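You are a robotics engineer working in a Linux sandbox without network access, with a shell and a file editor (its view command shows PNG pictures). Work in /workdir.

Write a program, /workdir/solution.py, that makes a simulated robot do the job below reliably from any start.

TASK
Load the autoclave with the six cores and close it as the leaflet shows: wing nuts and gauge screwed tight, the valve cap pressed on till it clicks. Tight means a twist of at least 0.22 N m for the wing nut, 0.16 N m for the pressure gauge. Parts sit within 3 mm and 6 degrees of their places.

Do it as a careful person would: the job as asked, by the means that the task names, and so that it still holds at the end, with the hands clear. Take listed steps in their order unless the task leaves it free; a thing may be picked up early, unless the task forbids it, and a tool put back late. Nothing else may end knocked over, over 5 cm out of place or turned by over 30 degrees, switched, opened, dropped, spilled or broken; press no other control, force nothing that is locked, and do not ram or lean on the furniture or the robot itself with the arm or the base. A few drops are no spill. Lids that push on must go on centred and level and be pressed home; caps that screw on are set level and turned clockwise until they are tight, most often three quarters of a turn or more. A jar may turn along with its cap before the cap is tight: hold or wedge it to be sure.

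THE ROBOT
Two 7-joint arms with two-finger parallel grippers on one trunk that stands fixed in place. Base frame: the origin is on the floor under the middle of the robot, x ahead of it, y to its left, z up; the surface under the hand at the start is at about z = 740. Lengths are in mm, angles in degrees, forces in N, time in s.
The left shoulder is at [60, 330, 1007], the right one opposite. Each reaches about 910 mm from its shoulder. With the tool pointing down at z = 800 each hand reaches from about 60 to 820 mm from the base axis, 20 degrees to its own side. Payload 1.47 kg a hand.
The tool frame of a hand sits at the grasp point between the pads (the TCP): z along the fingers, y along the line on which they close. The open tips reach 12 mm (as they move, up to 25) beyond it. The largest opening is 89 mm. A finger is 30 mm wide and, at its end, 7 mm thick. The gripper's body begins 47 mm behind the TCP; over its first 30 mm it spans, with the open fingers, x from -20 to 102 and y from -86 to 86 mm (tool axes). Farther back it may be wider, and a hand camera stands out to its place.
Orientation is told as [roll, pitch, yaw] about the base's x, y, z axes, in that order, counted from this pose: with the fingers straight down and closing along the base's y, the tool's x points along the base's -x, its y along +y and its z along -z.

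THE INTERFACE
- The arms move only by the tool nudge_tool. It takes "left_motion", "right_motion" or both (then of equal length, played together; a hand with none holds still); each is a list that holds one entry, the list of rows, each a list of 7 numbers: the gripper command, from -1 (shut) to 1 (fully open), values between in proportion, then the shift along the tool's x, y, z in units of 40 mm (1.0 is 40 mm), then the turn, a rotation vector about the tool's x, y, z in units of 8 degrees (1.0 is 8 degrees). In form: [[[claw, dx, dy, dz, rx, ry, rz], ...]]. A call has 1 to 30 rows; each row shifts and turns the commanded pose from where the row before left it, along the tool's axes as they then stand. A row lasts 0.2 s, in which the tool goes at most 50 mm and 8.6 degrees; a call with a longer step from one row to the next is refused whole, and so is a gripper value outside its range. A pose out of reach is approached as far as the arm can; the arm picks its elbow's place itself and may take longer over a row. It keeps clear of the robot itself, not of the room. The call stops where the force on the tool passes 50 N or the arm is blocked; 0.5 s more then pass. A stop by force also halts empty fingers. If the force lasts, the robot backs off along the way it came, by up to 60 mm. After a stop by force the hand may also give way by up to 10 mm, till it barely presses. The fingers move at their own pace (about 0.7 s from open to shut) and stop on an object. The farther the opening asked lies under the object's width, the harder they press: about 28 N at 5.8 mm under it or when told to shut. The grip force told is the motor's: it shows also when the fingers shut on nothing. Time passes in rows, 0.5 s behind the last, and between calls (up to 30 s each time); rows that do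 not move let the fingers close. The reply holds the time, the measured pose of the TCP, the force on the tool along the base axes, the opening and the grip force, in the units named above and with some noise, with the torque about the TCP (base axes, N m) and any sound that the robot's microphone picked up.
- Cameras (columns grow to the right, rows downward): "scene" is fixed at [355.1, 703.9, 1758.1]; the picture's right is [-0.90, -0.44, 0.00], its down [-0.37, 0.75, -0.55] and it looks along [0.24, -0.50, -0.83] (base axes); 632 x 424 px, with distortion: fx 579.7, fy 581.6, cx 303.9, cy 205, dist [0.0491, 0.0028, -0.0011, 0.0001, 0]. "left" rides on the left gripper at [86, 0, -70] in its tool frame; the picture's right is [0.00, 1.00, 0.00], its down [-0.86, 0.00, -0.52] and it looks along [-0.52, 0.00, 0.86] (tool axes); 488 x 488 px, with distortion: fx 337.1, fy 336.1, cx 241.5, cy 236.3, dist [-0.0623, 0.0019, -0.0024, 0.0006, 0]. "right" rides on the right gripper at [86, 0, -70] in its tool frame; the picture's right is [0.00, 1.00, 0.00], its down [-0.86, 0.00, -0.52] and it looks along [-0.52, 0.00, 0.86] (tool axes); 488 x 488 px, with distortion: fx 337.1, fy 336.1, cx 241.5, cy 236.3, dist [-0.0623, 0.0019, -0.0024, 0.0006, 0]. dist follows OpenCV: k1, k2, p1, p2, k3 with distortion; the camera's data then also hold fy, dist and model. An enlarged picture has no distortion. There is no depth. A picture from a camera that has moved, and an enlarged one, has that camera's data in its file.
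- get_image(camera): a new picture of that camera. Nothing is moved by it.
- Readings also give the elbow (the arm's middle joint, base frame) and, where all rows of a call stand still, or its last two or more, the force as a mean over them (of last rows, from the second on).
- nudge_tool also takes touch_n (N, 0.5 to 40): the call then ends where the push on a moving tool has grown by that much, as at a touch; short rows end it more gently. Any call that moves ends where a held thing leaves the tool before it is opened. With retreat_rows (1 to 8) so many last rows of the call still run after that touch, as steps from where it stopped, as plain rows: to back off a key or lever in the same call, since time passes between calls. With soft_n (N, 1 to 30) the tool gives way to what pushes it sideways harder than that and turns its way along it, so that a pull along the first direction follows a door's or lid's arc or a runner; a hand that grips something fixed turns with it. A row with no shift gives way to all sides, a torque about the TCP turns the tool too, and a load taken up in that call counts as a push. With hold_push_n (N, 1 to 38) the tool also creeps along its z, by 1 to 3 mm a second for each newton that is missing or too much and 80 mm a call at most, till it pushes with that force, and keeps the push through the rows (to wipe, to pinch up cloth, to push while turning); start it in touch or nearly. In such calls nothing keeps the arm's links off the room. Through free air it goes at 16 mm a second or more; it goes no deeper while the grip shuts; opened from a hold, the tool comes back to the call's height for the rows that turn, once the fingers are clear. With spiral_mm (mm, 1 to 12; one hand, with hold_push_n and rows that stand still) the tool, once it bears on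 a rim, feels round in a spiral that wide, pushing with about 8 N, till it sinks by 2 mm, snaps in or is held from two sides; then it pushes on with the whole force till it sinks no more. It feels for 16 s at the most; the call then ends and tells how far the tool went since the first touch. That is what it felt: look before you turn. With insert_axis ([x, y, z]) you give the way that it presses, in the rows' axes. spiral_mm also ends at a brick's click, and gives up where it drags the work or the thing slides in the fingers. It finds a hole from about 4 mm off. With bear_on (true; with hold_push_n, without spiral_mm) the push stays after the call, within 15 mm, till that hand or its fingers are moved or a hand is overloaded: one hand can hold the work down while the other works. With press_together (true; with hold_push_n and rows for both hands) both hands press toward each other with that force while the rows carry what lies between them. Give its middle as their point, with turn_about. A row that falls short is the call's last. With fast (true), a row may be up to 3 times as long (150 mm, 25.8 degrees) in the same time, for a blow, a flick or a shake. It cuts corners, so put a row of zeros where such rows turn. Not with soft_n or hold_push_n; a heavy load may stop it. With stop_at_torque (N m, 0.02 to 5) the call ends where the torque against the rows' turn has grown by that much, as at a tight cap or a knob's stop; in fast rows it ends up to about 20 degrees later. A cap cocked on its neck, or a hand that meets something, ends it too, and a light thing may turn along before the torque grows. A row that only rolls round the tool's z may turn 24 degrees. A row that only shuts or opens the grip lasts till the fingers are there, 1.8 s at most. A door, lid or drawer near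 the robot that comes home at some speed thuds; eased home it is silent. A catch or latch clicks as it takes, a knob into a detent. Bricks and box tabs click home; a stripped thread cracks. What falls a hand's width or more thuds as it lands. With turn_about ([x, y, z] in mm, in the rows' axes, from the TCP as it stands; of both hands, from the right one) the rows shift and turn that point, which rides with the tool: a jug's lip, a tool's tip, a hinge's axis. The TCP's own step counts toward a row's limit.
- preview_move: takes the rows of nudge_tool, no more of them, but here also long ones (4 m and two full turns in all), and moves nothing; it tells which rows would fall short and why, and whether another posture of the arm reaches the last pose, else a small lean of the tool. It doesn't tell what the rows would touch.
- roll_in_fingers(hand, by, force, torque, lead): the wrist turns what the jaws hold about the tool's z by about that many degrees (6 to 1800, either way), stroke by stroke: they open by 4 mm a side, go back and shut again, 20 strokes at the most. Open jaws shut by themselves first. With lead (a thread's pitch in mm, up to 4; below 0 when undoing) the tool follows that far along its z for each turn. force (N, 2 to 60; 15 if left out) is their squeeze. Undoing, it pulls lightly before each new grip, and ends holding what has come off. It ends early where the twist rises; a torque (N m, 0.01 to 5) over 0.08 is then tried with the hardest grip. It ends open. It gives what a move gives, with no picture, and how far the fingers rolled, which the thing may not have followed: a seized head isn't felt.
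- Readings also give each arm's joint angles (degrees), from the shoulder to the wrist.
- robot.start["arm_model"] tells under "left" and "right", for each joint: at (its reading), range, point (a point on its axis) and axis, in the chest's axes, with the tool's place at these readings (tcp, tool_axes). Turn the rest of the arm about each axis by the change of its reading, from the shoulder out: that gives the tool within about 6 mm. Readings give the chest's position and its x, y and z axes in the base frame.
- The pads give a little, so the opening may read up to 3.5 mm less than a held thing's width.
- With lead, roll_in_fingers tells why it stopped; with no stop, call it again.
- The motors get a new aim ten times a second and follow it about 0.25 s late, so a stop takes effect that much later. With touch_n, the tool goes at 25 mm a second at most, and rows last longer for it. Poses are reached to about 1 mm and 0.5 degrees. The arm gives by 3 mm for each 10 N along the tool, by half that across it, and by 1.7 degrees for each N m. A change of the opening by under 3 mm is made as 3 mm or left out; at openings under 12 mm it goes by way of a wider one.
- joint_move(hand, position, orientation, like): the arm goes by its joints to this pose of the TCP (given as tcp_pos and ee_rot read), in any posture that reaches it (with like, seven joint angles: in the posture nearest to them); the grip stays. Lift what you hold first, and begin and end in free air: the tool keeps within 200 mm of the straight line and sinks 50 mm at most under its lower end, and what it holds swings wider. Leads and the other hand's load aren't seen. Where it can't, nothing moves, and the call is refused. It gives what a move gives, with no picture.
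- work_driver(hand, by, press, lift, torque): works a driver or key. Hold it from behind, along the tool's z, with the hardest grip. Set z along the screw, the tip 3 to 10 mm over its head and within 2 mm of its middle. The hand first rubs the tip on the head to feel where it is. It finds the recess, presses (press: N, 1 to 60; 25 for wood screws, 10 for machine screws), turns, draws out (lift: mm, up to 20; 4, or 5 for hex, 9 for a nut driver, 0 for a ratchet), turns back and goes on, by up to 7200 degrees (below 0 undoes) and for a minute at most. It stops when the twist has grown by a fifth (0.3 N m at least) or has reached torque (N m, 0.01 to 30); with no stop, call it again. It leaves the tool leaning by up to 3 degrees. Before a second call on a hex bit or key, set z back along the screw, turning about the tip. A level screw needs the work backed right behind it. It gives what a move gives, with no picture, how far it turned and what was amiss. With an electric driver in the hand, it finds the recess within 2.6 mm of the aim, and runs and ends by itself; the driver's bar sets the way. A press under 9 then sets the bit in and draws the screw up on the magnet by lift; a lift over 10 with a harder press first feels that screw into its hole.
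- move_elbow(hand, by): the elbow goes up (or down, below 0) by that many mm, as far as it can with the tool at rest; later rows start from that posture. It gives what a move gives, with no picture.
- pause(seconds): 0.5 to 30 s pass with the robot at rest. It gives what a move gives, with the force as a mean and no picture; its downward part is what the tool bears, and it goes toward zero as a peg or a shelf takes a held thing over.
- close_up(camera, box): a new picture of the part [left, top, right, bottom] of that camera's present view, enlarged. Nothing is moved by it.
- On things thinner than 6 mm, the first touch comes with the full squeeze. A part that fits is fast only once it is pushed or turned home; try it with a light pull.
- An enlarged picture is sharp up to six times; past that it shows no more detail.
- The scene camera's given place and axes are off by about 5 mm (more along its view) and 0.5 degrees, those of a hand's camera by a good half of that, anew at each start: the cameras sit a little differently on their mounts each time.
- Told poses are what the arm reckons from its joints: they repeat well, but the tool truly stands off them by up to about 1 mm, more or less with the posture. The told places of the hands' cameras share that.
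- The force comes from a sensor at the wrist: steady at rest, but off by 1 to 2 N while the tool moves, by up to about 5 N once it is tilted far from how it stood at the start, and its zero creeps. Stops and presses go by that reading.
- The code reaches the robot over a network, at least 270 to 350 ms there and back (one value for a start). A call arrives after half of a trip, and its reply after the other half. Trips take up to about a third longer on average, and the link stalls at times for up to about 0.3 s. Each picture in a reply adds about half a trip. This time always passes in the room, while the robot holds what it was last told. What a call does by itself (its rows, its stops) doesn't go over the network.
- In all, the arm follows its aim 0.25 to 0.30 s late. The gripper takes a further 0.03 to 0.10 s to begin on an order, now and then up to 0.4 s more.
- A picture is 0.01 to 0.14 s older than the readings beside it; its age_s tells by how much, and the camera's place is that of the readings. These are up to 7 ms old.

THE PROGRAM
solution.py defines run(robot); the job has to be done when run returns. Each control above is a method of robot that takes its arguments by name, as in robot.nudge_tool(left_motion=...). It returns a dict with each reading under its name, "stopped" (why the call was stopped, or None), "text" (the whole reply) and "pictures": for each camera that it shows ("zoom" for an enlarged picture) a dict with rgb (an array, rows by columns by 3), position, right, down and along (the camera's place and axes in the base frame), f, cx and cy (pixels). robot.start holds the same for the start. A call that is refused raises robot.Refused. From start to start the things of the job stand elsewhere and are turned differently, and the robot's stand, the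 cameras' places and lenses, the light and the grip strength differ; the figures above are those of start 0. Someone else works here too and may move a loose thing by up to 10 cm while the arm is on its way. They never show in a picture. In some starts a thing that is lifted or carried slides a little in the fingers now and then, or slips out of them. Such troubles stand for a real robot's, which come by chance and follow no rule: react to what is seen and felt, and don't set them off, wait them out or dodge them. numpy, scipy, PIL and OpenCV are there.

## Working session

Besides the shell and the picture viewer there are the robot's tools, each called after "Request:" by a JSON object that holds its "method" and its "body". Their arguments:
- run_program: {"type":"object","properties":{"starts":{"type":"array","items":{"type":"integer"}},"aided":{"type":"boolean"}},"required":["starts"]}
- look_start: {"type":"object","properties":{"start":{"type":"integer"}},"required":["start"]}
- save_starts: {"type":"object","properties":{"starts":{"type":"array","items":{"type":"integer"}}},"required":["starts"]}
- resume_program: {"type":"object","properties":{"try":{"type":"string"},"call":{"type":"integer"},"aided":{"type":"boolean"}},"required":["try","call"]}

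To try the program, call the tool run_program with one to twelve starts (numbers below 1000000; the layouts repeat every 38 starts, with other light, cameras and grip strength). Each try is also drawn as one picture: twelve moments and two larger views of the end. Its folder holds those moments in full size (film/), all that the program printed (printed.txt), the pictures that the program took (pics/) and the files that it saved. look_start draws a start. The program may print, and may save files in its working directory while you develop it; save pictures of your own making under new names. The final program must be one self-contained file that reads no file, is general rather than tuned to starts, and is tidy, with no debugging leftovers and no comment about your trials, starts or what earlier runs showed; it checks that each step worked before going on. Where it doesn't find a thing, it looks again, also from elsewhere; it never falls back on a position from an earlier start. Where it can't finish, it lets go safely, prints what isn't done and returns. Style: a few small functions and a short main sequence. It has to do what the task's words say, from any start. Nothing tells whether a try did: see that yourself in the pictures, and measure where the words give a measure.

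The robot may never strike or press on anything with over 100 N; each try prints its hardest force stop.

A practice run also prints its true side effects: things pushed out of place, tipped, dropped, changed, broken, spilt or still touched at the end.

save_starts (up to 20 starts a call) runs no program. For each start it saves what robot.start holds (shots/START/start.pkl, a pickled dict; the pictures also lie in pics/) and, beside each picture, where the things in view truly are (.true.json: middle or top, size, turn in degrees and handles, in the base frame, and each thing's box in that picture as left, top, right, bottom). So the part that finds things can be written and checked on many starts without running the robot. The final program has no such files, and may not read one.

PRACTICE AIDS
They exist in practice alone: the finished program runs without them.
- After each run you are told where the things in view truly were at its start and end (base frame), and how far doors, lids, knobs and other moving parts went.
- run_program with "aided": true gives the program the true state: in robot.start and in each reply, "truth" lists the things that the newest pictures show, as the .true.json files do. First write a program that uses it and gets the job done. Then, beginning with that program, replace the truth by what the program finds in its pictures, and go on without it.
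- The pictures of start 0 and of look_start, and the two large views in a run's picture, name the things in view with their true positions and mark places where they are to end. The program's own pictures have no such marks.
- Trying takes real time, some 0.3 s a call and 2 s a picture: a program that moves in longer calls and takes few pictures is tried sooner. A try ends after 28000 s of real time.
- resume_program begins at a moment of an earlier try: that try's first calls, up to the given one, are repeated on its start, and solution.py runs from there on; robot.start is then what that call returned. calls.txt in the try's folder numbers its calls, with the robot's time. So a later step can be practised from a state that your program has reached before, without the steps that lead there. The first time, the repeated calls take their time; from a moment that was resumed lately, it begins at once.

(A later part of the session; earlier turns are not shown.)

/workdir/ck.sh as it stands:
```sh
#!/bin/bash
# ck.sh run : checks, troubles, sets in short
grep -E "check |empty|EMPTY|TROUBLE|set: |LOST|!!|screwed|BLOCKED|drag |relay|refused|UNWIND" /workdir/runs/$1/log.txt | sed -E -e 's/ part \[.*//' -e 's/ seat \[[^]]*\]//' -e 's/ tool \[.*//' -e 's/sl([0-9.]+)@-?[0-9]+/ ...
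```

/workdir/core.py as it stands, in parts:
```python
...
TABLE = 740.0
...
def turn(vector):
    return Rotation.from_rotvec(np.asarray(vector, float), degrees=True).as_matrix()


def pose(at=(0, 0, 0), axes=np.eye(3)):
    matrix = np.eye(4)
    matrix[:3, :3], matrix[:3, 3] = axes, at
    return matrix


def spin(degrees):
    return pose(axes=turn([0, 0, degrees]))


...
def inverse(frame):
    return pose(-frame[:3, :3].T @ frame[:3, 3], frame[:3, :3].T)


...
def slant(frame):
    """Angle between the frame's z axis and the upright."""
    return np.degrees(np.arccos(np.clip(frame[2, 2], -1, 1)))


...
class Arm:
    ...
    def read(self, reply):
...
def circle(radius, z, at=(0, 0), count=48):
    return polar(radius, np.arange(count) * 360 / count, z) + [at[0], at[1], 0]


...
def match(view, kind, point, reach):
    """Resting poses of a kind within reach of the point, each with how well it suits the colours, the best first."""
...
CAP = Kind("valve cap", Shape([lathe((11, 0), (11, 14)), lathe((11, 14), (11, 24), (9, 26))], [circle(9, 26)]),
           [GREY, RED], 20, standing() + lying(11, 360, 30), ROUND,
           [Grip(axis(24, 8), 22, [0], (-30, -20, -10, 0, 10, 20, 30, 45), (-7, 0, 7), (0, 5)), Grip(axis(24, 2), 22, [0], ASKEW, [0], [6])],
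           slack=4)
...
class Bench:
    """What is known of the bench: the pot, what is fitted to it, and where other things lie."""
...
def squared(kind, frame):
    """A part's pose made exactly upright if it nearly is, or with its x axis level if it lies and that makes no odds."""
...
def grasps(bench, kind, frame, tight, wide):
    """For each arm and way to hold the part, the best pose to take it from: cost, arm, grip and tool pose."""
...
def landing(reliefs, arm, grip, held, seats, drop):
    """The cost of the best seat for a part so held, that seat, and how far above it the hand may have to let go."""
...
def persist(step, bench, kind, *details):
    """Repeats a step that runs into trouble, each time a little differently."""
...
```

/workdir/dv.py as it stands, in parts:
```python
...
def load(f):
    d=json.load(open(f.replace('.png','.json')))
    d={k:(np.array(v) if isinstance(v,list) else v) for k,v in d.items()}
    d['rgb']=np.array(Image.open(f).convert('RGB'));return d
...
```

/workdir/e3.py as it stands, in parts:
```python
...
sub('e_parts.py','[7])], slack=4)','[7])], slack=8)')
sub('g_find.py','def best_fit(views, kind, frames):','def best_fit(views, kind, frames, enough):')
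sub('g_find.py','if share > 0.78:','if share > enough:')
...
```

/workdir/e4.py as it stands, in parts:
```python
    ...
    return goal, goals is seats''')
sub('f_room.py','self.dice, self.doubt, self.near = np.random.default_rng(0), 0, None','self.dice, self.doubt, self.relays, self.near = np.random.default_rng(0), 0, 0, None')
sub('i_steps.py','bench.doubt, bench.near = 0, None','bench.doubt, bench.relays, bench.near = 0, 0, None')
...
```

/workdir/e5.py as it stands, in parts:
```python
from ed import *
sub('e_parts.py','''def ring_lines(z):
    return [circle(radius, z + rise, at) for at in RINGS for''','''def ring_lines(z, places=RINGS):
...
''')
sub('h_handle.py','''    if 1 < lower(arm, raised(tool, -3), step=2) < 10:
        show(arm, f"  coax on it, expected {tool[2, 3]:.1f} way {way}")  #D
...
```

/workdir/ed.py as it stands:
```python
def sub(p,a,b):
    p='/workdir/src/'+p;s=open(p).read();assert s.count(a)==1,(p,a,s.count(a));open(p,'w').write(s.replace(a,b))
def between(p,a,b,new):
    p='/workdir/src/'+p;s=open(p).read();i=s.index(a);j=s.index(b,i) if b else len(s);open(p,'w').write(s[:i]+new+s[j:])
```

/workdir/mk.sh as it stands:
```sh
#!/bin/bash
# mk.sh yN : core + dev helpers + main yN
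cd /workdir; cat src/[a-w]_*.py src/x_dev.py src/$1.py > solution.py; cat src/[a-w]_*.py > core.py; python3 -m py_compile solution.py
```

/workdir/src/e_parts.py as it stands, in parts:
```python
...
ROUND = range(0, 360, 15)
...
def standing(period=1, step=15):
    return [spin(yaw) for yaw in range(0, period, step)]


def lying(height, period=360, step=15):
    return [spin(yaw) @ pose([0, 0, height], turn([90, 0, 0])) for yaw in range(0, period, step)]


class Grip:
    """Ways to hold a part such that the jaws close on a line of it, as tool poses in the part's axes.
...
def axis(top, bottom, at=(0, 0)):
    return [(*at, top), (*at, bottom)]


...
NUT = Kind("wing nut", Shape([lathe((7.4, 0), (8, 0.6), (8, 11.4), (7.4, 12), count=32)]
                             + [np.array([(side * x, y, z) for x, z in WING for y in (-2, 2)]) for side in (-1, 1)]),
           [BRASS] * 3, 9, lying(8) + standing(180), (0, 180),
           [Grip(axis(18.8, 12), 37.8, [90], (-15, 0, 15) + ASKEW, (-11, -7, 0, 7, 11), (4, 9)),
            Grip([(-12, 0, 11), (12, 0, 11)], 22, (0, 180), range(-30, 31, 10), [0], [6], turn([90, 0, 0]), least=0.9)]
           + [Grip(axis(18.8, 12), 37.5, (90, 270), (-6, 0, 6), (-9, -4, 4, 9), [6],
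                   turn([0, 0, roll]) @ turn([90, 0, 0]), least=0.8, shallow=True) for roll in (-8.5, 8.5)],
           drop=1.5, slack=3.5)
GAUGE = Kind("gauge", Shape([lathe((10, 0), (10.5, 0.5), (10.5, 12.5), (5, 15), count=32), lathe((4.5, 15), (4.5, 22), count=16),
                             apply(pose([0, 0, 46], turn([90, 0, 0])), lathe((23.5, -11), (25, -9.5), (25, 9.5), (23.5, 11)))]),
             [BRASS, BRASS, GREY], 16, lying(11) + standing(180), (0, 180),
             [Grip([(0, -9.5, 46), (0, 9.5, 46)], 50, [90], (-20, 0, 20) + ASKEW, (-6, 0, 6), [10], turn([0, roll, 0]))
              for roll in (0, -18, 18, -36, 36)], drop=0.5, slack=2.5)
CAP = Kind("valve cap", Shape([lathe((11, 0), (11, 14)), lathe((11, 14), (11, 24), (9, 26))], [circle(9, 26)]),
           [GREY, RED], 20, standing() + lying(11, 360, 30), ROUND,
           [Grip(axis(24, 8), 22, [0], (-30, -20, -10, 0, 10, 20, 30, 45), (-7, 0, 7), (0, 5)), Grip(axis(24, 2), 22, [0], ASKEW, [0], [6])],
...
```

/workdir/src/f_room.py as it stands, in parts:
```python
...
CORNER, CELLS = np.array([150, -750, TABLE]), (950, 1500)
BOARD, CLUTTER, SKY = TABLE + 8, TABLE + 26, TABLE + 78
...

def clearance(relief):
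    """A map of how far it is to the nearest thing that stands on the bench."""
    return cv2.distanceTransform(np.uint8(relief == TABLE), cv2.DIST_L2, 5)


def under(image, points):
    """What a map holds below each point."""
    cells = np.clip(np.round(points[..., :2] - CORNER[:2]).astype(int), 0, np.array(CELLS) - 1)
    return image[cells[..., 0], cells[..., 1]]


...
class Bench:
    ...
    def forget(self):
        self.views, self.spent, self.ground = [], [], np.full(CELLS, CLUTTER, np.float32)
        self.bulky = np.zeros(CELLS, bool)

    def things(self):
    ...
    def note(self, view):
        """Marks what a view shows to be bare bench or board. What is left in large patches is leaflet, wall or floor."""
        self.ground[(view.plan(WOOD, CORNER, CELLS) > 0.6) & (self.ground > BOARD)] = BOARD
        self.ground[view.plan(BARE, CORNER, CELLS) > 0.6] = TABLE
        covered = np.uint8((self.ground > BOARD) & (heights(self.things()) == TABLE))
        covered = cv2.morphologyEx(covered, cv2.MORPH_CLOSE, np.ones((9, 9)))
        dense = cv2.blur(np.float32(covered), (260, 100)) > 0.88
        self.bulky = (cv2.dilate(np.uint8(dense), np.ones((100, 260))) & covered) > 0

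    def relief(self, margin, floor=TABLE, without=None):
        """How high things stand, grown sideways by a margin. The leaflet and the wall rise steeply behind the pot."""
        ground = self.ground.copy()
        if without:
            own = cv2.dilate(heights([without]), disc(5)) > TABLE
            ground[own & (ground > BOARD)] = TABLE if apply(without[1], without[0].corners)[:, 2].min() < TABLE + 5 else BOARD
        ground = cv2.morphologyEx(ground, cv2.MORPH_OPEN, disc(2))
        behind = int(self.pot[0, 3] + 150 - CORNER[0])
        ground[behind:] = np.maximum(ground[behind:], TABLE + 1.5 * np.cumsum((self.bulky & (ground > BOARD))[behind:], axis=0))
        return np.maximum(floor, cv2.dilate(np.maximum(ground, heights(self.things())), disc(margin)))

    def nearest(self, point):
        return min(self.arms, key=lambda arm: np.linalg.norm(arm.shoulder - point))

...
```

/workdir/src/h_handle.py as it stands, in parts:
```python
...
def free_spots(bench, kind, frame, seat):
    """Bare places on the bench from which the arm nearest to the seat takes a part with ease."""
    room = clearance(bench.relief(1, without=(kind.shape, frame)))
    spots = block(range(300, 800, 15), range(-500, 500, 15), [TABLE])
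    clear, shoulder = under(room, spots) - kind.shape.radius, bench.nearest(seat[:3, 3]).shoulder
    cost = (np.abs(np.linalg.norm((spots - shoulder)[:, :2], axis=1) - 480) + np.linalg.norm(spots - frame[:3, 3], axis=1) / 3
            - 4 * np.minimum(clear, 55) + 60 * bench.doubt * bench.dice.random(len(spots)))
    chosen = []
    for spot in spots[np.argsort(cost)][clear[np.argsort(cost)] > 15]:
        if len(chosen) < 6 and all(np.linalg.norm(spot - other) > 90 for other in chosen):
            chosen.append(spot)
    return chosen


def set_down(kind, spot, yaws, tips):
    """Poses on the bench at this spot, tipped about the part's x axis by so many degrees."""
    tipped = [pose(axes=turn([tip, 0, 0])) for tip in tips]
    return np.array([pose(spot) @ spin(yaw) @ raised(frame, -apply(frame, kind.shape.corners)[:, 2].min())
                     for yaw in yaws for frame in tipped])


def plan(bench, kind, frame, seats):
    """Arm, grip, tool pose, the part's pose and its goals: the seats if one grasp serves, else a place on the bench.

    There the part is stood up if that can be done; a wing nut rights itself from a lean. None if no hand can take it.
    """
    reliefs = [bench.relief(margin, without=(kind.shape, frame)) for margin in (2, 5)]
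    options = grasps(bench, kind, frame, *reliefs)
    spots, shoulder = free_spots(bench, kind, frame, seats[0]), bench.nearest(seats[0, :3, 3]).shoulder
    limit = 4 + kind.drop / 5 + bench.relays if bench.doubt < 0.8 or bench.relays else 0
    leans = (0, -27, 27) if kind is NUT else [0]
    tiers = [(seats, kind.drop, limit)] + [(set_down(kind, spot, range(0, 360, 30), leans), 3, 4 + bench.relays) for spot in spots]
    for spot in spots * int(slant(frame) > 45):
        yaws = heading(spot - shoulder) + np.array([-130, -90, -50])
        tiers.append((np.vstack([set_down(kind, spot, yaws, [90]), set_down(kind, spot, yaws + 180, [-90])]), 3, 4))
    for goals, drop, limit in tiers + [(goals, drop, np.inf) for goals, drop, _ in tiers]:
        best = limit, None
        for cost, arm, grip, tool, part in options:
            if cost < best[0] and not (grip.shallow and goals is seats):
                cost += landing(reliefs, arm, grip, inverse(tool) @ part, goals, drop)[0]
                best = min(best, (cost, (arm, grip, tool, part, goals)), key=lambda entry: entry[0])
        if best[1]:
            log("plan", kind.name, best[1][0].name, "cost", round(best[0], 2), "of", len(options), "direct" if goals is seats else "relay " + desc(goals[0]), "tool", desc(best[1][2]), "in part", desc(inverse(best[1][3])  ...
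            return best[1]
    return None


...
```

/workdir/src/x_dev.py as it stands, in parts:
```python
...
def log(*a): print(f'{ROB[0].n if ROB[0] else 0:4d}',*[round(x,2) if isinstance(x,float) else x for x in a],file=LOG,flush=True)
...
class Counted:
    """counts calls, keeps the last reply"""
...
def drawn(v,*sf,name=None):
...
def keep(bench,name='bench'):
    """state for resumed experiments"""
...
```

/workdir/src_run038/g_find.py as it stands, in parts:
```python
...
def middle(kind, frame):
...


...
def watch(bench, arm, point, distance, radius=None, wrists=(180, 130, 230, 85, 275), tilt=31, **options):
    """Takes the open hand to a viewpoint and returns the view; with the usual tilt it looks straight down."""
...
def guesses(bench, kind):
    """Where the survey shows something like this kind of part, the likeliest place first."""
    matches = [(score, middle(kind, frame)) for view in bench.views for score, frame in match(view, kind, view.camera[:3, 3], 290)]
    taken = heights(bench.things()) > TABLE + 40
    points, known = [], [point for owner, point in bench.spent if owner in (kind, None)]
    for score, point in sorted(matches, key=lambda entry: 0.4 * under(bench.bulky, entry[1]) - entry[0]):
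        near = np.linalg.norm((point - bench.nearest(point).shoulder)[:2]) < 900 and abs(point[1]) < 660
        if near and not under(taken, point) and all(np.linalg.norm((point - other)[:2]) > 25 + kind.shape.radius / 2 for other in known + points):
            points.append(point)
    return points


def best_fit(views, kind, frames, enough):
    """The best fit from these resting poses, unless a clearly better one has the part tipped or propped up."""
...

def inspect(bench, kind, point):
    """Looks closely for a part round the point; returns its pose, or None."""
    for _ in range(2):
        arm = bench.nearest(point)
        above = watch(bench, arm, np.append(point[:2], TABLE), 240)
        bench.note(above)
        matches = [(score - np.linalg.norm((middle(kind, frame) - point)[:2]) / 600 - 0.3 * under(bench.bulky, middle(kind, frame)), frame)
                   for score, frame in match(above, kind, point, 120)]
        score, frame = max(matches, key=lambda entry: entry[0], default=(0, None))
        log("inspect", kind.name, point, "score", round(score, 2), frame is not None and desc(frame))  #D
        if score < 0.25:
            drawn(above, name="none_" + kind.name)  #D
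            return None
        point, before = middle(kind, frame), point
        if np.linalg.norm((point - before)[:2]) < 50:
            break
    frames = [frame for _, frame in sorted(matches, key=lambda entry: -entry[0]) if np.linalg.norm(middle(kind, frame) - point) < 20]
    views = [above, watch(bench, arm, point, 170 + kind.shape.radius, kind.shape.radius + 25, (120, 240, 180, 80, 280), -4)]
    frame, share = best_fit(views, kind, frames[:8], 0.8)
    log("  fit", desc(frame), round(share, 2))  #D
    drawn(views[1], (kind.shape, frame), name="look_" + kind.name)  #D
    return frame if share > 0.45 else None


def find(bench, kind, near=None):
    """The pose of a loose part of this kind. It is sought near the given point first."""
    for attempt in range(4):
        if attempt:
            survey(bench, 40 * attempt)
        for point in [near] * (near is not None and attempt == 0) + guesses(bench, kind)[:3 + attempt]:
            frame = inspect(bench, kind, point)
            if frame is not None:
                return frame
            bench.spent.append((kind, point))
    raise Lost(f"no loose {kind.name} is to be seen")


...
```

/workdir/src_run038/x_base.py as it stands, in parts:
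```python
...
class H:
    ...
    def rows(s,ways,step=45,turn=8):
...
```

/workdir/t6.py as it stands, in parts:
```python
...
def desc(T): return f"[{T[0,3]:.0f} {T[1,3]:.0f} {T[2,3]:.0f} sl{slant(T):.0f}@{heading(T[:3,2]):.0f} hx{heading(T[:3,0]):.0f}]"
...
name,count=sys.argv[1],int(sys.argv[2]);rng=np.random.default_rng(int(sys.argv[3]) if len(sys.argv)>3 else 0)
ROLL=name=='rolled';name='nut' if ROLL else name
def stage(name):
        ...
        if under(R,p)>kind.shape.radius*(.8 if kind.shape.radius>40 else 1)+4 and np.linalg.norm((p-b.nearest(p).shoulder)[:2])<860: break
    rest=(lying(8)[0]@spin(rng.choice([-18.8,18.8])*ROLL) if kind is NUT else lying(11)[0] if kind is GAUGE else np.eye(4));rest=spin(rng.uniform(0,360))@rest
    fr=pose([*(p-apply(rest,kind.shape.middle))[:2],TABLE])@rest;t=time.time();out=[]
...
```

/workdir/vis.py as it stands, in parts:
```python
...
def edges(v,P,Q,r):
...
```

```bash
cd /workdir && cat > /tmp/e.py <<'EOF'
from ed import *
sub('e_parts.py','''def lying(height, period=360, step=15):
    return [spin(yaw) @ pose([0, 0, height], turn([90, 0, 0])) for yaw in range(0, period, step)]''',
'''def lying(height, period=360, step=15, tip=(90, 0, 0)):
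    return [spin(yaw) @ pose([0, 0, height], turn(tip)) for yaw in range(0, period, step)]''')
sub('e_parts.py','''16, lying(11) + standing(180), (0, 180),''','''16, lying(11) + lying(10, tip=(0, 71, 0)) + standing(180), (0, 180),''')
sub('e_parts.py','''              for roll in (0, -18, 18, -36, 36)], drop=0.5''','''              for roll in (0, -18, 18, -36, 36)]
             + [Grip(axis(52, 40), 22, [0], (-71, -50, -35, 35, 50, 71), [0], [12], least=0.9)], drop=0.5''')
sub('e_parts.py','''20, standing() + lying(11, 360, 30), ROUND,''','''20, standing() + lying(11, 360, 30) + lying(26, 360, 120, (180, 0, 0)), ROUND,''')
sub('e_parts.py','''           drop=1.5, slack=3.5)''','''           holes=[circle(4, 12)], drop=1.5, slack=3.5)''')
# bench top
sub('f_room.py','''def clearance(relief):
    """A map of how far it is to the nearest thing that stands on the bench."""
    return cv2.distanceTransform(np.uint8(relief == TABLE), cv2.DIST_L2, 5)


''','')
sub('f_room.py','''        self.bulky = np.zeros(CELLS, bool)
''','''        self.bulky, self.top = np.zeros(CELLS, bool), np.ones(CELLS, bool)
''')
sub('f_room.py','''        """Marks what a view shows to be bare bench or board. What is left in large patches is leaflet, wall or floor."""''',
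'''        """Marks what a view shows to be bare bench or board, and the bench's edges. Large patches left are leaflet or wall."""''')
sub('f_room.py','''        covered = np.uint8((self.ground > BOARD) &''','''        rows, columns = (np.flatnonzero(share >= 0.4 * share.max()) for share in map((self.ground <= BOARD).mean, (1, 0)))
        self.top[:] = False
        self.top[rows[0]:, columns[0]:columns[-1]] = True
        covered = np.uint8((self.ground > BOARD) &''')
sub('f_room.py','''        ground = self.ground.copy()
''','''        ground = np.where(self.top.any(1, keepdims=True), self.ground, np.float32(TABLE))
''')
sub('f_room.py','''    def nearest(self, point):''','''    def room(self, without):
        """A map of how far it is to the nearest thing or edge."""
        return cv2.distanceTransform(np.uint8((self.relief(1, without=without) == TABLE) & self.top), cv2.DIST_L2, 5)

    def within(self, point):
        """Whether a point is over the bench and not too far off for the arms."""
        return under(self.top, point) and np.linalg.norm((point - self.nearest(point).shoulder)[:2]) < 920

    def nearest(self, point):''')
sub('h_handle.py','''    room = clearance(bench.relief(1, without=(kind.shape, frame)))
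''','''    room = bench.room((kind.shape, frame))
''')
sub('h_handle.py','''clearance(bench.relief(1, without=(kind.shape, frame)))''','''bench.room((kind.shape, frame))''')
sub('g_find.py','''        near = np.linalg.norm((point - bench.nearest(point).shoulder)[:2]) < 900 and abs(point[1]) < 660
        if near and not under(taken, point) and all(np.linalg.norm((point - other)[:2]) > 25 + kind.shape.radius / 2 for other in known + points):
''','''        new = all(np.linalg.norm((point - other)[:2]) > 25 + kind.shape.radius / 2 for other in known + points)
        if new and bench.within(point) and not under(taken, point):
''')
between('g_find.py','def inspect(bench','def find(bench','''def inspect(bench, kind, point):
    """Looks closely for a part round the point; returns its pose, or None."""
    def merit(entry):
        spot = middle(kind, entry[1])
        return entry[0] - np.linalg.norm((spot - point)[:2]) / 400 - 0.3 * under(bench.bulky, spot)

    for _ in range(2):
        arm = bench.nearest(point)
        above = watch(bench, arm, np.append(point[:2], TABLE), 240)
        bench.note(above)
        matches = [entry for entry in match(above, kind, point, 130) if bench.within(middle(kind, entry[1]))]
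        if not matches:
            log("inspect", kind.name, point, "nothing")  #D
            drawn(above, name="none_" + kind.name)  #D
            return None
        score, frame = max(matches, key=merit)
        log("inspect", kind.name, point, "score", round(score, 2), desc(frame))  #D
        point, before = middle(kind, frame), point
        if np.linalg.norm((point - before)[:2]) < 50:
            break
    frames = [frame for _, frame in matches if np.linalg.norm(middle(kind, frame) - point) < 20]
    views = [above, watch(bench, arm, point, 170 + kind.shape.radius, kind.shape.radius + 25, (120, 240, 180, 80, 280), -4)]
    frame, share = best_fit(views, kind, frames[:8], 0.8)
    log("  fit", desc(frame), round(share, 2))  #D
    drawn(views[1], (kind.shape, frame), name="look_" + kind.name)  #D
    return frame if share > max(0.45, 1.15 - score) else None


''')
EOF
python3 /tmp/e.py; cat > src/y9.py <<'EOF'


whole,nuts=run,fasten_nuts
def fasten_nuts(bench):
    nuts(bench);log('RECHECK')
    persist(screw,bench,NUT,[f for s,f in bench.fitted if s is NUT.shape][0],True);keep(bench)
def run(robot):
    whole(Counted(robot))
EOF
./mk.sh y9; python3 - <<'EOF'
s=open('/workdir/t6.py').read()
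s=s.replace("ROLL=name=='rolled';","RIM=name=='rim';name='gauge' if RIM else name;CP={'capl':lying(11)[0],'capu':lying(26,tip=(180,0,0))[0],'corel':lying(14)[0]}.get(name);name={'capl':'cap','capu':'cap','corel':'low'}.get(name,name);ROLL=name=='rolled';")
s=s.replace(";rest=spin(rng.uniform(0,360))@rest",";rest=lying(10,tip=(0,71,0))[0] if RIM else rest if CP is None else CP;rest=spin(rng.uniform(0,360))@rest")
open('/workdir/t6.py','w').write(s)
EOF
(python3 t6.py rim 6 1; echo; python3 t6.py capl 6 1) > /tmp/o1 2>&1 & (python3 t6.py capu 6 2; echo; python3 t6.py corel 6 2;echo; python3 t6.py gauge 6 3) > /tmp/o2 2>&1; wait; cat /tmp/o1 /tmp/o2 | cut -c1-220
```

```text
[547.   9.] [ 700. -134.] 670 l g5 c0.7 t36/35 r-3 0s
[497. -91.] [ 399. -429.] 353 r g5 c0.7 t36/35 r-3 1s
[547.   9.] [ 403. -454.] 365 r g5 c1.1 t21/50 r-3 0s
[547. -91.] [ 567. -263.] 512 r g5 c0.7 t36/35 r-3 0s
[547.  59.] [ 559. -280.] 502 r g5 c0.7 t36/35 r-3 1s
[597. 109.] [ 418. -288.] 361 r g5 c0.7 t36/35 r-3 1s

[547.   9.] [ 514. -214.] 469 r g1 c1.8 t35/55 r-3 0s
[647.  59.] [ 549. -279.] 492 r g1 c1.8 t35/55 r-3 0s
[547.   9.] [ 764. -195.] 717 RAKE -2.01 r [-56.38155725 -20.5212086    0.        ] [751 -194 786 sl180@0 hx20] | RAKE -2.43 r [-56.38155725 -20.5212086    0.        ] [709 -209 786 sl180@0 hx20] | RAKE -2.84 r [-56.3815
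[547.  59.] [ 360. -217.] 321 l g0 c2.2 t60/30 r-3 0s
[497.   9.] [ 647. -290.] 588 r g0 c3.0 t60/30 r-3 0s
[647. -91.] [ 435. -369.] 377 l g1 c2.4 t35/55 r-3 0s
[647. -41.] [ 457. -108.] 455 RAKE -4.0 r [ 10.41889066 -59.08846518   0.        ] [448 -111 790 sl180@0 hx20] | RAKE -4.06 r [ 10.41889066 -59.08846518   0.        ] [456 -155 790 sl180@0 hx20] | RAKE -4.08 r [ 10.41889
[547.   9.] [ 636. -124.] 612 RAKE -1.81 r [-10.41889066 -59.08846518   0.        ] [628 -127 790 sl180@0 hx20] | RAKE -3.12 r [-45.96266659 -38.56725658   0.        ] [620 -172 790 sl180@0 hx20] | RAKE -3.54 r [-56.3815
[547. -41.] [379. -66.] 414 RAKE -4.42 r [-10.41889066 -59.08846518   0.        ] [385 -60 790 sl180@0 hx40] | RAKE -4.51 r [ 10.41889066 -59.08846518   0.        ] [379 -107 790 sl180@0 hx20] | RAKE -4.73 r [-10.4188906
[597.  59.] [ 577. -360.] 518 RAKE -3.82 r [-6.00000000e+01  7.34788079e-15  0.00000000e+00] [569 -363 790 sl180@0 hx20] | RAKE -4.22 r [-6.00000000e+01  7.34788079e-15  0.00000000e+00] [524 -363 790 sl180@0 hx20] | RAKE
[497. 109.] [ 299. -201.] 272 RAKE -5.08 r [ 10.41889066 -59.08846518   0.        ] [296 -202 794 sl155@-160 hx20] | RAKE -5.09 r [ 10.41889066 -59.08846518   0.        ] [304 -243 794 sl155@140 hx-40] | RAKE -5.04 r [ 1
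[547. 109.] [419. 101.] 426 RAKE -2.25 l [-30.          51.96152423   0.        ] [428 104 790 sl180@0 hx-160] | RAKE -3.14 l [-10.41889066  59.08846518   0.        ] [401 132 790 sl180@0 hx-60] | RAKE -4.17 l [-10.41889

[647. -41.] [699. 284.] 641 RAKE -2.72 l [-6.00000000e+01  7.34788079e-15  0.00000000e+00] [691 281 792 sl180@0 hx20] | RAKE -3.13 l [-6.00000000e+01  7.34788079e-15  0.00000000e+00] [646 281 792 sl180@0 hx20] | RAKE -3.
[547. 109.] [454. 394.] 400 l g2 c3.1 t59/32 r2 d17 | l g1 c4.0 t10/10 r12 d6 1s
[547. -91.] [630.  60.] 631 r g2 c2.7 t58/32 r2 d17 | l g1 c4.5 t10/10 r12 d6 2s
[547. 109.] [636. 242.] 583 RAKE -1.98 l [-10.41889066  59.08846518   0.        ] [628 239 792 sl180@0 hx20] | RAKE -3.26 l [-45.96266659  38.56725658   0.        ] [620 283 792 sl180@0 hx20] | RAKE -3.69 l [-6.00000000e
[547. -41.] [729. 311.] 669 RAKE -2.46 l [-6.00000000e+01  7.34788079e-15  0.00000000e+00] [720 308 792 sl180@0 hx20] | RAKE -2.87 l [-6.00000000e+01  7.34788079e-15  0.00000000e+00] [675 308 792 sl180@0 hx20] | RAKE -3.
[597. 109.] [592. 414.] 538 l g2 c2.9 t58/32 r2 d17 | l g1 c4.5 t10/10 r12 d6 1s

[647. -91.] [ 606. -296.] 547 r g1 c1.4 t35/57 r-3 1s
[597.   9.] [ 522. -409.] 469 r g0 c1.4 t35/55 r-3 2s
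[497.   9.] [ 576. -432.] 526 r g0 c1.4 t35/55 r-3 1s
[597.  59.] [ 675. -240.] 621 r g1 c1.6 t58/36 r-3 1s
[647.   9.] [ 512. -327.] 452 l g2 c1.4 t35/57 r-3 2s
[547.   9.] [ 610. -247.] 556 r g0 c1.4 t35/55 r-3 2s
```

```bash
cd /workdir && cat > /tmp/e.py <<'EOF'
from ed import *
sub('h_handle.py','''        tiers.append((np.vstack([set_down(kind, spot, yaws, [90]), set_down(kind, spot, yaws + 180, [-90])]), 3, 4))''',
'''        tiers.append((np.vstack([goal @ kind.turns for goal in set_down(kind, spot, yaws, [90])]), 3, 4))''')
EOF
python3 /tmp/e.py; ./mk.sh y9; (python3 t6.py capl 8 1;echo; python3 t6.py corel 8 2) > /tmp/o1 2>&1 & (python3 t6.py capu 8 2) > /tmp/o2 2>&1; wait; cat /tmp/o1 /tmp/o2 | cut -c1-220
```

```text
[547.   9.] [ 514. -214.] 469 r g1 c1.8 t35/55 r-3 0s
[647.  59.] [ 549. -279.] 492 r g1 c1.8 t35/55 r-3 0s
[547.   9.] [ 764. -195.] 717 r g1 c0.1 t15/0 r-3 | r g1 c1.8 t45/45 r-3 1s
[547.  59.] [ 360. -217.] 321 l g0 c2.2 t60/30 r-3 0s
[497.   9.] [ 647. -290.] 588 r g0 c3.0 t60/30 r-3 0s
[647. -91.] [ 435. -369.] 377 l g1 c2.4 t35/55 r-3 0s
[547. 109.] [ 547. -311.] 487 r g0 c3.2 t60/30 r-3 0s
[597.   9.] [ 491. -339.] 431 r g0 c4.0 t60/30 r-2 0s

[647. -41.] [699. 284.] 641 l g2 c0.0 t0/0 r-3 d12 | l g2 c2.9 t58/32 r2 d17 | l g1 c4.0 t10/10 r12 d6 2s
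[547. 109.] [454. 394.] 400 l g2 c3.1 t59/32 r2 d17 | l g1 c4.0 t10/10 r12 d6 2s
[547. -91.] [630.  60.] 631 r g2 c2.7 t58/32 r2 d17 | l g1 c4.5 t10/10 r12 d6 2s
[547. 109.] [636. 242.] 583 l g2 c0.2 t0/0 r-3 d12 | l g2 c2.9 t58/32 r2 d17 | l g1 c4.5 t10/10 r12 d6 2s
[547. -41.] [729. 311.] 669 l g2 c0.2 t0/0 r-3 d12 | r g2 c2.9 t58/32 r2 d17 | r g1 c4.6 t10/10 r13 d6 2s
[597. 109.] [592. 414.] 538 l g2 c2.9 t58/32 r2 d17 | l g1 c4.5 t10/10 r12 d6 1s
[547. -91.] [726. 206.] 677 l g2 c2.7 t58/32 r2 d17 | l g1 c4.5 t10/10 r12 d6 2s
[497.   9.] [463. 213.] 419 l g2 c3.0 t58/32 r2 d17 | r g1 c4.6 t10/10 r13 d6 2s
[647. -41.] [ 457. -108.] 455 RAKE -4.0 r [ 10.41889066 -59.08846518   0.        ] [448 -111 790 sl180@0 hx20] | RAKE -4.06 r [ 10.41889066 -59.08846518   0.        ] [456 -155 790 sl180@0 hx20] | RAKE -4.08 r [ 10.41889
[547.   9.] [ 636. -124.] 612 RAKE -1.81 r [-10.41889066 -59.08846518   0.        ] [628 -127 790 sl180@0 hx20] | RAKE -3.12 r [-45.96266659 -38.56725658   0.        ] [620 -172 790 sl180@0 hx20] | RAKE -3.54 r [-56.3815
[547. -41.] [379. -66.] 414 RAKE -4.42 r [-10.41889066 -59.08846518   0.        ] [385 -60 790 sl180@0 hx40] | RAKE -4.51 r [ 10.41889066 -59.08846518   0.        ] [379 -107 790 sl180@0 hx20] | RAKE -4.73 r [-10.4188906
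[597.  59.] [ 577. -360.] 518 RAKE -3.82 r [-6.00000000e+01  7.34788079e-15  0.00000000e+00] [569 -363 790 sl180@0 hx20] | RAKE -4.22 r [-6.00000000e+01  7.34788079e-15  0.00000000e+00] [524 -363 790 sl180@0 hx20] | RAKE
[497. 109.] [ 299. -201.] 272 RAKE -5.08 r [ 10.41889066 -59.08846518   0.        ] [296 -202 794 sl155@-160 hx20] | RAKE -5.09 r [ 10.41889066 -59.08846518   0.        ] [304 -243 794 sl155@140 hx-40] | RAKE -5.04 r [ 1
[547. 109.] [419. 101.] 426 RAKE -2.25 l [-30.          51.96152423   0.        ] [428 104 790 sl180@0 hx-160] | RAKE -3.14 l [-10.41889066  59.08846518   0.        ] [401 132 790 sl180@0 hx-60] | RAKE -4.17 l [-10.41889
[647.  59.] [ 708. -138.] 676 RAKE -2.38 r [-56.38155725 -20.5212086    0.        ] [700 -141 790 sl180@0 hx20] | RAKE -2.8 r [-56.38155725 -20.5212086    0.        ] [657 -157 790 sl180@0 hx20] | RAKE -3.21 r [-56.38155
[647.  59.] [ 564. -379.] 506 RAKE -3.82 r [-45.96266659  38.56725658   0.        ] [555 -383 790 sl180@0 hx20] | RAKE -3.98 r [-30.          51.96152423   0.        ] [521 -354 790 sl180@0 hx20] | RAKE -4.0 r [-10.41889
```

```bash
cd /workdir && cat > /tmp/d.py <<'EOF'
import sys,pickle;sys.path.insert(0,'/workdir')
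import core
from core import *
core.log=lambda *a:None;core.desc=lambda T:''
class Rb: start=pickle.load(open('shots/0/start.pkl','rb'));Refused=Exception
b=Bench(Rb);b.ground[:]=TABLE;b.pot=pose([547,9,840]);fr=pose([500,-300,740])@lying(26,tip=(180,0,0))[0]
R=[b.relief(m,without=(CAP.shape,fr)) for m in (2,5)]
print(squared(CAP,fr).round(2))
O=grasps(b,CAP,fr,*R);print(len(O))
for c,arm,g,tool,part in O[:6]:
    G=np.vstack([goal@CAP.turns for goal in set_down(CAP,np.array([500,-300,740.]),np.array([-130,-90,-50]),[90])])
    print(c,arm.name,slant(tool),landing(R,arm,g,inverse(tool)@part,G,30)[::2])
EOF
python3 /tmp/d.py
```

```text
[[   1.    0.    0.  500.]
 [   0.   -1.   -0. -300.]
 [   0.    0.   -1.  766.]
 [   0.    0.    0.    1.]]
6
0.9479111137620435 right 140.00000000000003 (np.float64(5.48720598716274), np.float64(20.863906032679097))
0.9479111137620437 left 140.00000000000003 (np.float64(4.775301745211495), np.float64(13.220226933362937))
0.9479111137620437 right 140.00000000000003 (np.float64(3.560872805522201), np.float64(5.2654031574500095))
0.947911113762044 left 140.0 (np.float64(7.232444538410358), np.float64(28.72892668431598))
1.3328471272979072 left 125.00000000000001 (np.float64(2.644196041638133), np.float64(8.133381360552903))
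1.4013067110806832 right 125.00000000000001 (np.float64(1.6445107002720492), np.float64(3.4140739442501626))
```

```bash
cd /workdir && cat > /tmp/e.py <<'EOF'
from ed import *
sub('h_handle.py','''yaws, [90])]), 3, 4))''','''yaws, [90])]), 6, 4))''')
EOF
python3 /tmp/e.py; ./mk.sh y9; python3 t6.py capu 5 2 | cut -c1-200
```

```text
[647. -41.] [ 457. -108.] 455 l g1 c3.0 t55/90 r175 | r g1 c1.8 t45/45 r-3 1s
[547.   9.] [ 636. -124.] 612 r g1 c3.0 t55/90 r149 | l g0 c1.6 t60/30 r-3 1s
[547. -41.] [379. -66.] 414 l g1 c3.0 t55/90 r55 | r g0 c3.0 t60/30 r-3 1s
[597.  59.] [ 577. -360.] 518 l g1 c3.0 t55/90 r55 | r g1 c1.8 t35/55 r-3 1s
[497. 109.] [ 299. -201.] 272 l g1 c3.0 t55/90 r55 | r g1 c1.8 t35/55 r-3 1s
```

Request:
{"method": "run_program", "body": {"starts": [2,7]}}

```text
start 2: the program ran to its end; ended at 2075 s after 1081 calls; force stops 0; side effects: none; picture: runs/040_start2/film.png
truly, at the start (base frame, mm): lower carrier middle [596.0, 152.0, 779.0], turned -146.0 degrees; core shelf middle [356.0, 168.0, 754.0], turned 64.0 degrees; concrete core middle [462.0, 391.0, 752.0], turned 59.0 degrees; concrete core middle [473.0, 214.0, 752.0], turned 146.0 degrees; concrete core middle [383.0, -19.0, 752.0], turned 167.0 degrees; concrete core middle [378.0, 406.0, 752.0], turned 138.0 degrees; concrete core middle [444.0, 499.0, 752.0], turned 161.0 degrees; concrete core middle [387.0, 340.0, 752.0], turned 52.0 degrees; red seal middle [588.0, 337.0, 744.0], turned 45.0 degrees; autoclave lid middle [720.0, -217.0, 760.0], turned -86.0 degrees; thick washer middle [349.0, -211.0, 757.0], turned -88.0 degrees; thick washer middle [351.0, -261.0, 757.0], turned -88.0 degrees; thick washer middle [352.0, -311.0, 757.0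], turned -88.0 degrees; thick washer middle [354.0, -361.0, 757.0], turned -88.0 degrees; wing nut middle [464.0, -118.0, 748.0], turned 138.0 degrees; wing nut middle [560.0, -250.0, 748.0], turned -58.0 degrees
truly, at the end (base frame, mm): lower carrier middle [498.0, 10.0, 799.0], turned -90.0 degrees; core shelf middle [499.0, 10.0, 808.0], turned 32.0 degrees; concrete core middle [484.0, -14.0, 776.0], turned -90.0 degrees; concrete core middle [484.0, 33.0, 810.0], turned 63.0 degrees; concrete core middle [484.0, 35.0, 776.0], turned -100.0 degrees; concrete core middle [527.0, 11.0, 810.0], turned 110.0 degrees; concrete core middle [485.0, -15.0, 810.0], turned -41.0 degrees; concrete core middle [527.0, 11.0, 776.0], turned -47.0 degrees; red seal middle [498.0, 10.0, 844.0], turned -93.0 degrees; autoclave lid middle [497.0, 9.0, 868.0], turned -90.0 degrees; wing nut middle [464.0, -118.0, 748.0], turned 138.0 degrees; wing nut middle [560.0, -250.0, 748.0], turned -58.0 degrees; wing nut middle [688.0, -95.0, 748.0], turned -56.0 degrees; wing nut middle [297.0, -340.0, 748.0], turned -122.0 degrees; pressure gauge middle [549.0, -355.0, 759.0], turned 97.0 degrees; valve cap middle [615.0, -107.0, 753.0], turned 110.0 degrees
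Not done: wing nuts; gauge; valve cap (the hand's move was cut short).

start 7: the program ran to its end; ended at 3064 s after 1477 calls; force stops 0; side effects: none; picture: runs/040_start7/film.png
truly, at the start (base frame, mm): lower carrier middle [615.0, 101.0, 779.0], turned 125.0 degrees; core shelf middle [415.0, 121.0, 754.0], turned 0.0 degrees; concrete core middle [357.0, 328.0, 752.0], turned 113.0 degrees; concrete core middle [366.0, -27.0, 752.0], turned -26.0 degrees; concrete core middle [724.0, -22.0, 752.0], turned -98.0 degrees; concrete core middle [511.0, 209.0, 752.0], turned -94.0 degrees; concrete core middle [737.0, 140.0, 752.0], turned 23.0 degrees; concrete core middle [578.0, 248.0, 752.0], turned 90.0 degrees; red seal middle [694.0, 325.0, 744.0], turned -94.0 degrees; autoclave lid middle [596.0, -253.0, 760.0], turned -12.0 degrees; thick washer middle [358.0, -189.0, 757.0], turned -88.0 degrees; thick washer middle [360.0, -239.0, 757.0], turned -88.0 degrees; thick washer middle [362.0, -289.0, 757.0], turned -88.0 degrees; thick washer middle [364.0, -339.0, 757.0], turned -88.0 degrees; wing nut middle [434.0, -64.0, 748.0], turned -107.0 degrees; wing nut middle [629.0, -502.0, 748.0], turned -177.0 degrees
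truly, at the end (base frame, mm): lower carrier middle [549.0, -39.0, 799.0], turned 29.0 degrees; core shelf middle [549.0, -39.0, 808.0], turned 32.0 degrees; concrete core middle [577.0, -39.0, 810.0], turned 82.0 degrees; concrete core middle [534.0, -17.0, 810.0], turned 130.0 degrees; concrete core middle [535.0, -65.0, 810.0], turned -139.0 degrees; concrete core middle [577.0, -40.0, 776.0], turned -123.0 degrees; concrete core middle [536.0, -15.0, 776.0], turned 99.0 degrees; concrete core middle [535.0, -64.0, 776.0], turned -62.0 degrees; red seal middle [548.0, -41.0, 844.0], turned 130.0 degrees; autoclave lid middle [548.0, -41.0, 868.0], turned -90.0 degrees; thick washer middle [501.0, 6.0, 856.0], turned 136.0 degrees; thick washer middle [502.0, -87.0, 856.0], turned -65.0 degrees; thick washer middle [594.0, 7.0, 856.0], turned 110.0 degrees; thick washer middle [595.0, -86.0, 856.0], turned 132.0 degrees; wing nut middle [595.0, -87.0, 869.0], turned 94.0 degrees; wing nut middle [595.0, 7.0, 869.0], turned 44.0 degrees
The autoclave is loaded and closed.
```

```bash
cd /workdir; ./ck.sh 040_start7 | cut -c1-140 | grep -v -E "^[0-9]+ set -3.0/-?[01]\.[0-9]$" | tail -62; echo; ./ck.sh 040_start2 | cut -c1-250 | awk '$1>480' | tail -40
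```

```text
108 check carrier [0.9 -0.4 -80.1 sl0.2 hx0.2] 0.9 e0
133 set 12.0/4.8
147 check core [29.1 -0.8 -76.0 sl0.1 hx2.2] 0.84 e0.58
173 set 16.4/7.7
191 check core [-16.8 22.3 -76.1 sl5.4 hx-0.1] 0.8 e0.49
218 check core [-11.2 25.9 -76.0 sl0.1 hx3.1] 0.92 e0.34
246 set 9.8/6.3
266 check core [-12.2 -23.8 -76.0 sl0.1 hx-2.8] 0.91 e0.42
295 set -3.0/48.4 -3.0/49.4 -3.0/0.0
320 check shelf [0.6 0.4 -45.5 sl0.4 hx-0.7] 0.91 e0
354 check core [29.0 0.0 -42.0 sl0.1 hx-1.1] 0.81 e0.36
372 TROUBLE the jaws have missed the core
383 check core [-13.3 24.8 -50.8 sl0.0 hx4.5] 0.52 e0.71
425 check core [-13.8 23.6 -42.4 sl0.2 hx-3.5] 0.73 e0.36
451 set -2.9/0.8
464 check core [-12.8 -24.9 -42.0 sl0.0 hx1.4] 0.75 e0.37
484 set 2.5/3.5
496 check seal [0.7 -0.7 0.4 sl0.2 hx2.9] 0.78 e0
532 check lid [0.1 -0.3 7.3 sl0.3 hx-90.6] 0.8 e0
559 set 4.8/3.6
575 check washer [46.0 46.8 13.6 sl0.1 hx1.1] 0.92 e0
606 set 5.9/5.2
619 check washer [-47.0 46.5 14.2 sl0.1 hx1.1] 0.89 e0
648 set 5.1/4.1
664 check washer [-46.5 -46.1 14.3 sl0.1 hx-2.6] 0.64 e0
692 set 5.5/4.8
712 check washer [46.3 -46.6 13.7 sl0.0 hx-1.2] 0.9 e0
745 check wing nut [46.6 46.7 26.6 sl0.2 hx40.0] 0.75 e0
788 screwed wing nut False [46.6 46.7 19.2 sl0.0 hx100.0] to go 60
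823 check wing nut [-46.9 46.6 26.9 sl0.2 hx57.6] 0.78 e0
865 screwed wing nut False [-46.9 46.6 19.2 sl0.0 hx117.6] to go 60
901 check wing nut [-46.9 -46.7 27.4 sl0.4 hx15.9] 0.83 e0
944 screwed wing nut False [-46.9 -46.7 19.2 sl0.0 hx75.9] to go 60
979 check wing nut [46.6 -46.5 25.8 sl0.5 hx49.8] 0.72 e0
1020 screwed wing nut False [46.6 -46.5 19.2 sl0.0 hx114.5] to go 65
1100 screwed wing nut True [46.6 46.7 19.0 sl0.0 hx-135.7] to go 0
1139 screwed wing nut True [-46.9 -46.7 19.0 sl0.0 hx-89.7] to go 0
1184 screwed wing nut True [-46.9 46.6 19.0 sl0.0 hx-104.0] to go 0
1232 screwed wing nut True [46.6 -46.5 19.0 sl0.0 hx-86.8] to go 0
1242 screwed wing nut True [46.6 46.7 19.0 sl0.0 hx-137.1] to go 0
1320 UNWIND [ 112.3 -10.8 -101.3 137.3 35.1 29.7 -90.8] (array([[ 9.46, 2.63, 0.42, 135.56, 49.72, 36.5 , -100.79]]), array([28.99]))
1325 drag gauge 0.88 right [521.3 -138.4 834.6 sl180.0 hx-80.0] [-10.42 -59.09 0. ]
1330 TROUBLE the gauge lies where no hand can take it
1341 check gauge [-2.3 -1.4 45.8 sl0.1 hx9.9] 0.22 e0
1367 set -3.0/3.9 -3.0/-0.0
1386 check gauge [-0.5 -0.4 43.9 sl0.1 hx50.7] 0.89 e0
1417 screwed gauge True [-0.5 -0.4 40.0 sl0.0 hx48.8] to go 0
1441 set -3.0/11.6 -3.0/13.4 -3.0/0.7
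1465 check valve cap [-1.1 -36.4 21.5 sl0.1 hx-0.0] 0.9 e0
1469 !! heard: snap

492 check shelf [0.5 0.3 -45.6 sl0.2 hx1.7] 0.93 e0
513 set -3.0/0.8
525 check core [28.4 0.3 -42.1 sl0.1 hx4.6] 0.79 e0.44
548 set 7.2/2.6
560 check core [-13.5 23.2 -41.8 sl0.1 hx0.8] 0.76 e0.45
624 plan core left cost 3.87 of 19 relay [330.0 85.0 740.0 sl0.0 hx0.0]
638 set 1.6/1.5 -3.0/0.2
676 check core [-13.2 -25.0 -42.0 sl0.3 hx0.5] 0.78 e0.48
696 set 2.6/3.7
708 check seal [0.2 -0.0 0.5 sl0.1 hx2.6] 0.83 e0
732 set -3.0/22.3 -3.0/22.8 -3.0/-0.3
757 check lid [-0.7 -0.7 7.3 sl0.6 hx-90.0] 0.74 e0
782 set 4.8/16.4 4.8/17.5 4.8/5.1
813 check washer [46.9 46.8 13.5 sl0.2 hx-0.9] 0.93 e0
840 set 6.0/5.8
857 check washer [-47.3 46.9 14.3 sl0.1 hx-2.3] 0.86 e0
886 set 5.6/5.5
898 check washer [-47.1 -45.9 14.1 sl0.1 hx2.1] 0.65 e0
930 set 8.9/17.3 8.9/18.1 8.9/8.7
966 check washer [47.3 -46.9 13.9 sl0.3 hx6.0] 0.66 e0
977 BLOCKED [ 45.9 39.3 33.7 97. -85.4 44.6 101.9] left [326.3 -302.6 859.5 sl136.5 hx-29.7] err [0. 0. 0.] w 49.6 F [-1. -1.1 0.8] T [ 0.14 -0.02 0.1
977 TROUBLE the hand's move was cut short
985 UNWIND [-110.6 16.5 131.5 137.7 40.3 27.7 -96.4] (array([[ 17.47, -10.08, 0.23, 135.56, 57.2 , 36.9 , -107.55]]), array([29.8]))
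991 check wing nut [48.2 44.6 22.5 sl0.2 hx155.2] 0.38 e0
1003 BLOCKED [ 52.9 42. 29.4 88.8 -67.4 44.1 86.9] left [294.5 -331.8 857.8 sl145.2 hx-31.8] err [0. 0. 0.] w 49.6 F [-1.2 -1.1 0.8] T [ 0.15 -0.06 0.
1003 TROUBLE the hand's move was cut short
1011 UNWIND [-122.2 14.5 142.5 137.7 45.3 29.5 -99.6] (array([[ 17.69, -10.91, 0.21, 136.13, 56.89, 36.35, -107.16]]), array([28.7]))
1016 check wing nut [47.1 43.9 23.2 sl0.1 hx151.7] 0.36 e0
1028 BLOCKED [ 47.8 43.9 37. 89.1 -73.1 48.6 -89.7] left [296.0 -327.6 858.1 sl144.8 hx149.8] err [0. 0. 0.] w 49.6 F [-1.1 -1.3 1. ] T [ 0.17 -0.06 0
1028 TROUBLE the hand's move was cut short
1039 check wing nut [47.2 43.7 23.2 sl0.1 hx151.8] 0.35 e0
1047 plan wing nut left cost 1.02 of 158 relay [330.0 -65.0 740.0 sl0.0 hx0.0]
1051 BLOCKED [ 51.3 42.1 31.5 89.5 -69.3 44.8 87.9] left [294.2 -329.8 858.0 sl144.9 hx-32.0] err [0. 0. 0.] w 49.6 F [-1.7 -1.3 1. ] T [ 0.17 -0.1 0.
1051 TROUBLE the hand's move was cut short
1059 UNWIND [-118.9 15.5 139.3 138. 42.8 29. -97.5] (array([[ 17.4 , -11.05, 0.21, 136.27, 56.39, 36.71, -106.48]]), array([29.41]))
1064 check wing nut [46.6 44.3 20.5 sl0.1 hx152.0] 0.34 e0
1072 plan wing nut left cost 1.06 of 148 relay [330.0 -65.0 740.0 sl0.0 hx0.0]
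1076 BLOCKED [ 45.4 39. 34. 97.7 -85.4 44.6 102.2] left [326.5 -299.1 857.9 sl136.7 hx-29.4] err [0. 0. 0.] w 49.6 F [-1.4 -1.3 0.8] T [ 0.14 -0.08 0.
1076 TROUBLE the hand's move was cut short
1079 LOST the hand's move was cut short
```

```bash
cd /workdir && rm -f v/a.png; python3 -c "
import cv2
im=cv2.imread('runs/040_start7/film.png');print(im.shape)
import glob;print(sorted(glob.glob('runs/040_start7/film/*')))
s=1000/im.shape[1];cv2.imwrite('v/a.png',cv2.resize(im,None,fx=s,fy=s,interpolation=cv2.INTER_AREA))"
```

```text
(1000, 1280, 3)
['runs/040_start7/film/00_0s.png', 'runs/040_start7/film/01_71s.png', 'runs/040_start7/film/02_166s.png', 'runs/040_start7/film/03_259s.png', 'runs/040_start7/film/04_498s.png', 'runs/040_start7/film/05_773s.png', 'runs/040_start7/film/06_1071s.png', 'runs/040_start7/film/07_1473s.png', 'runs/040_start7/film/08_2013s.png', 'runs/040_start7/film/09_2352s.png', 'runs/040_start7/film/10_2747s.png', 'runs/040_start7/film/11_3064s.png']
```

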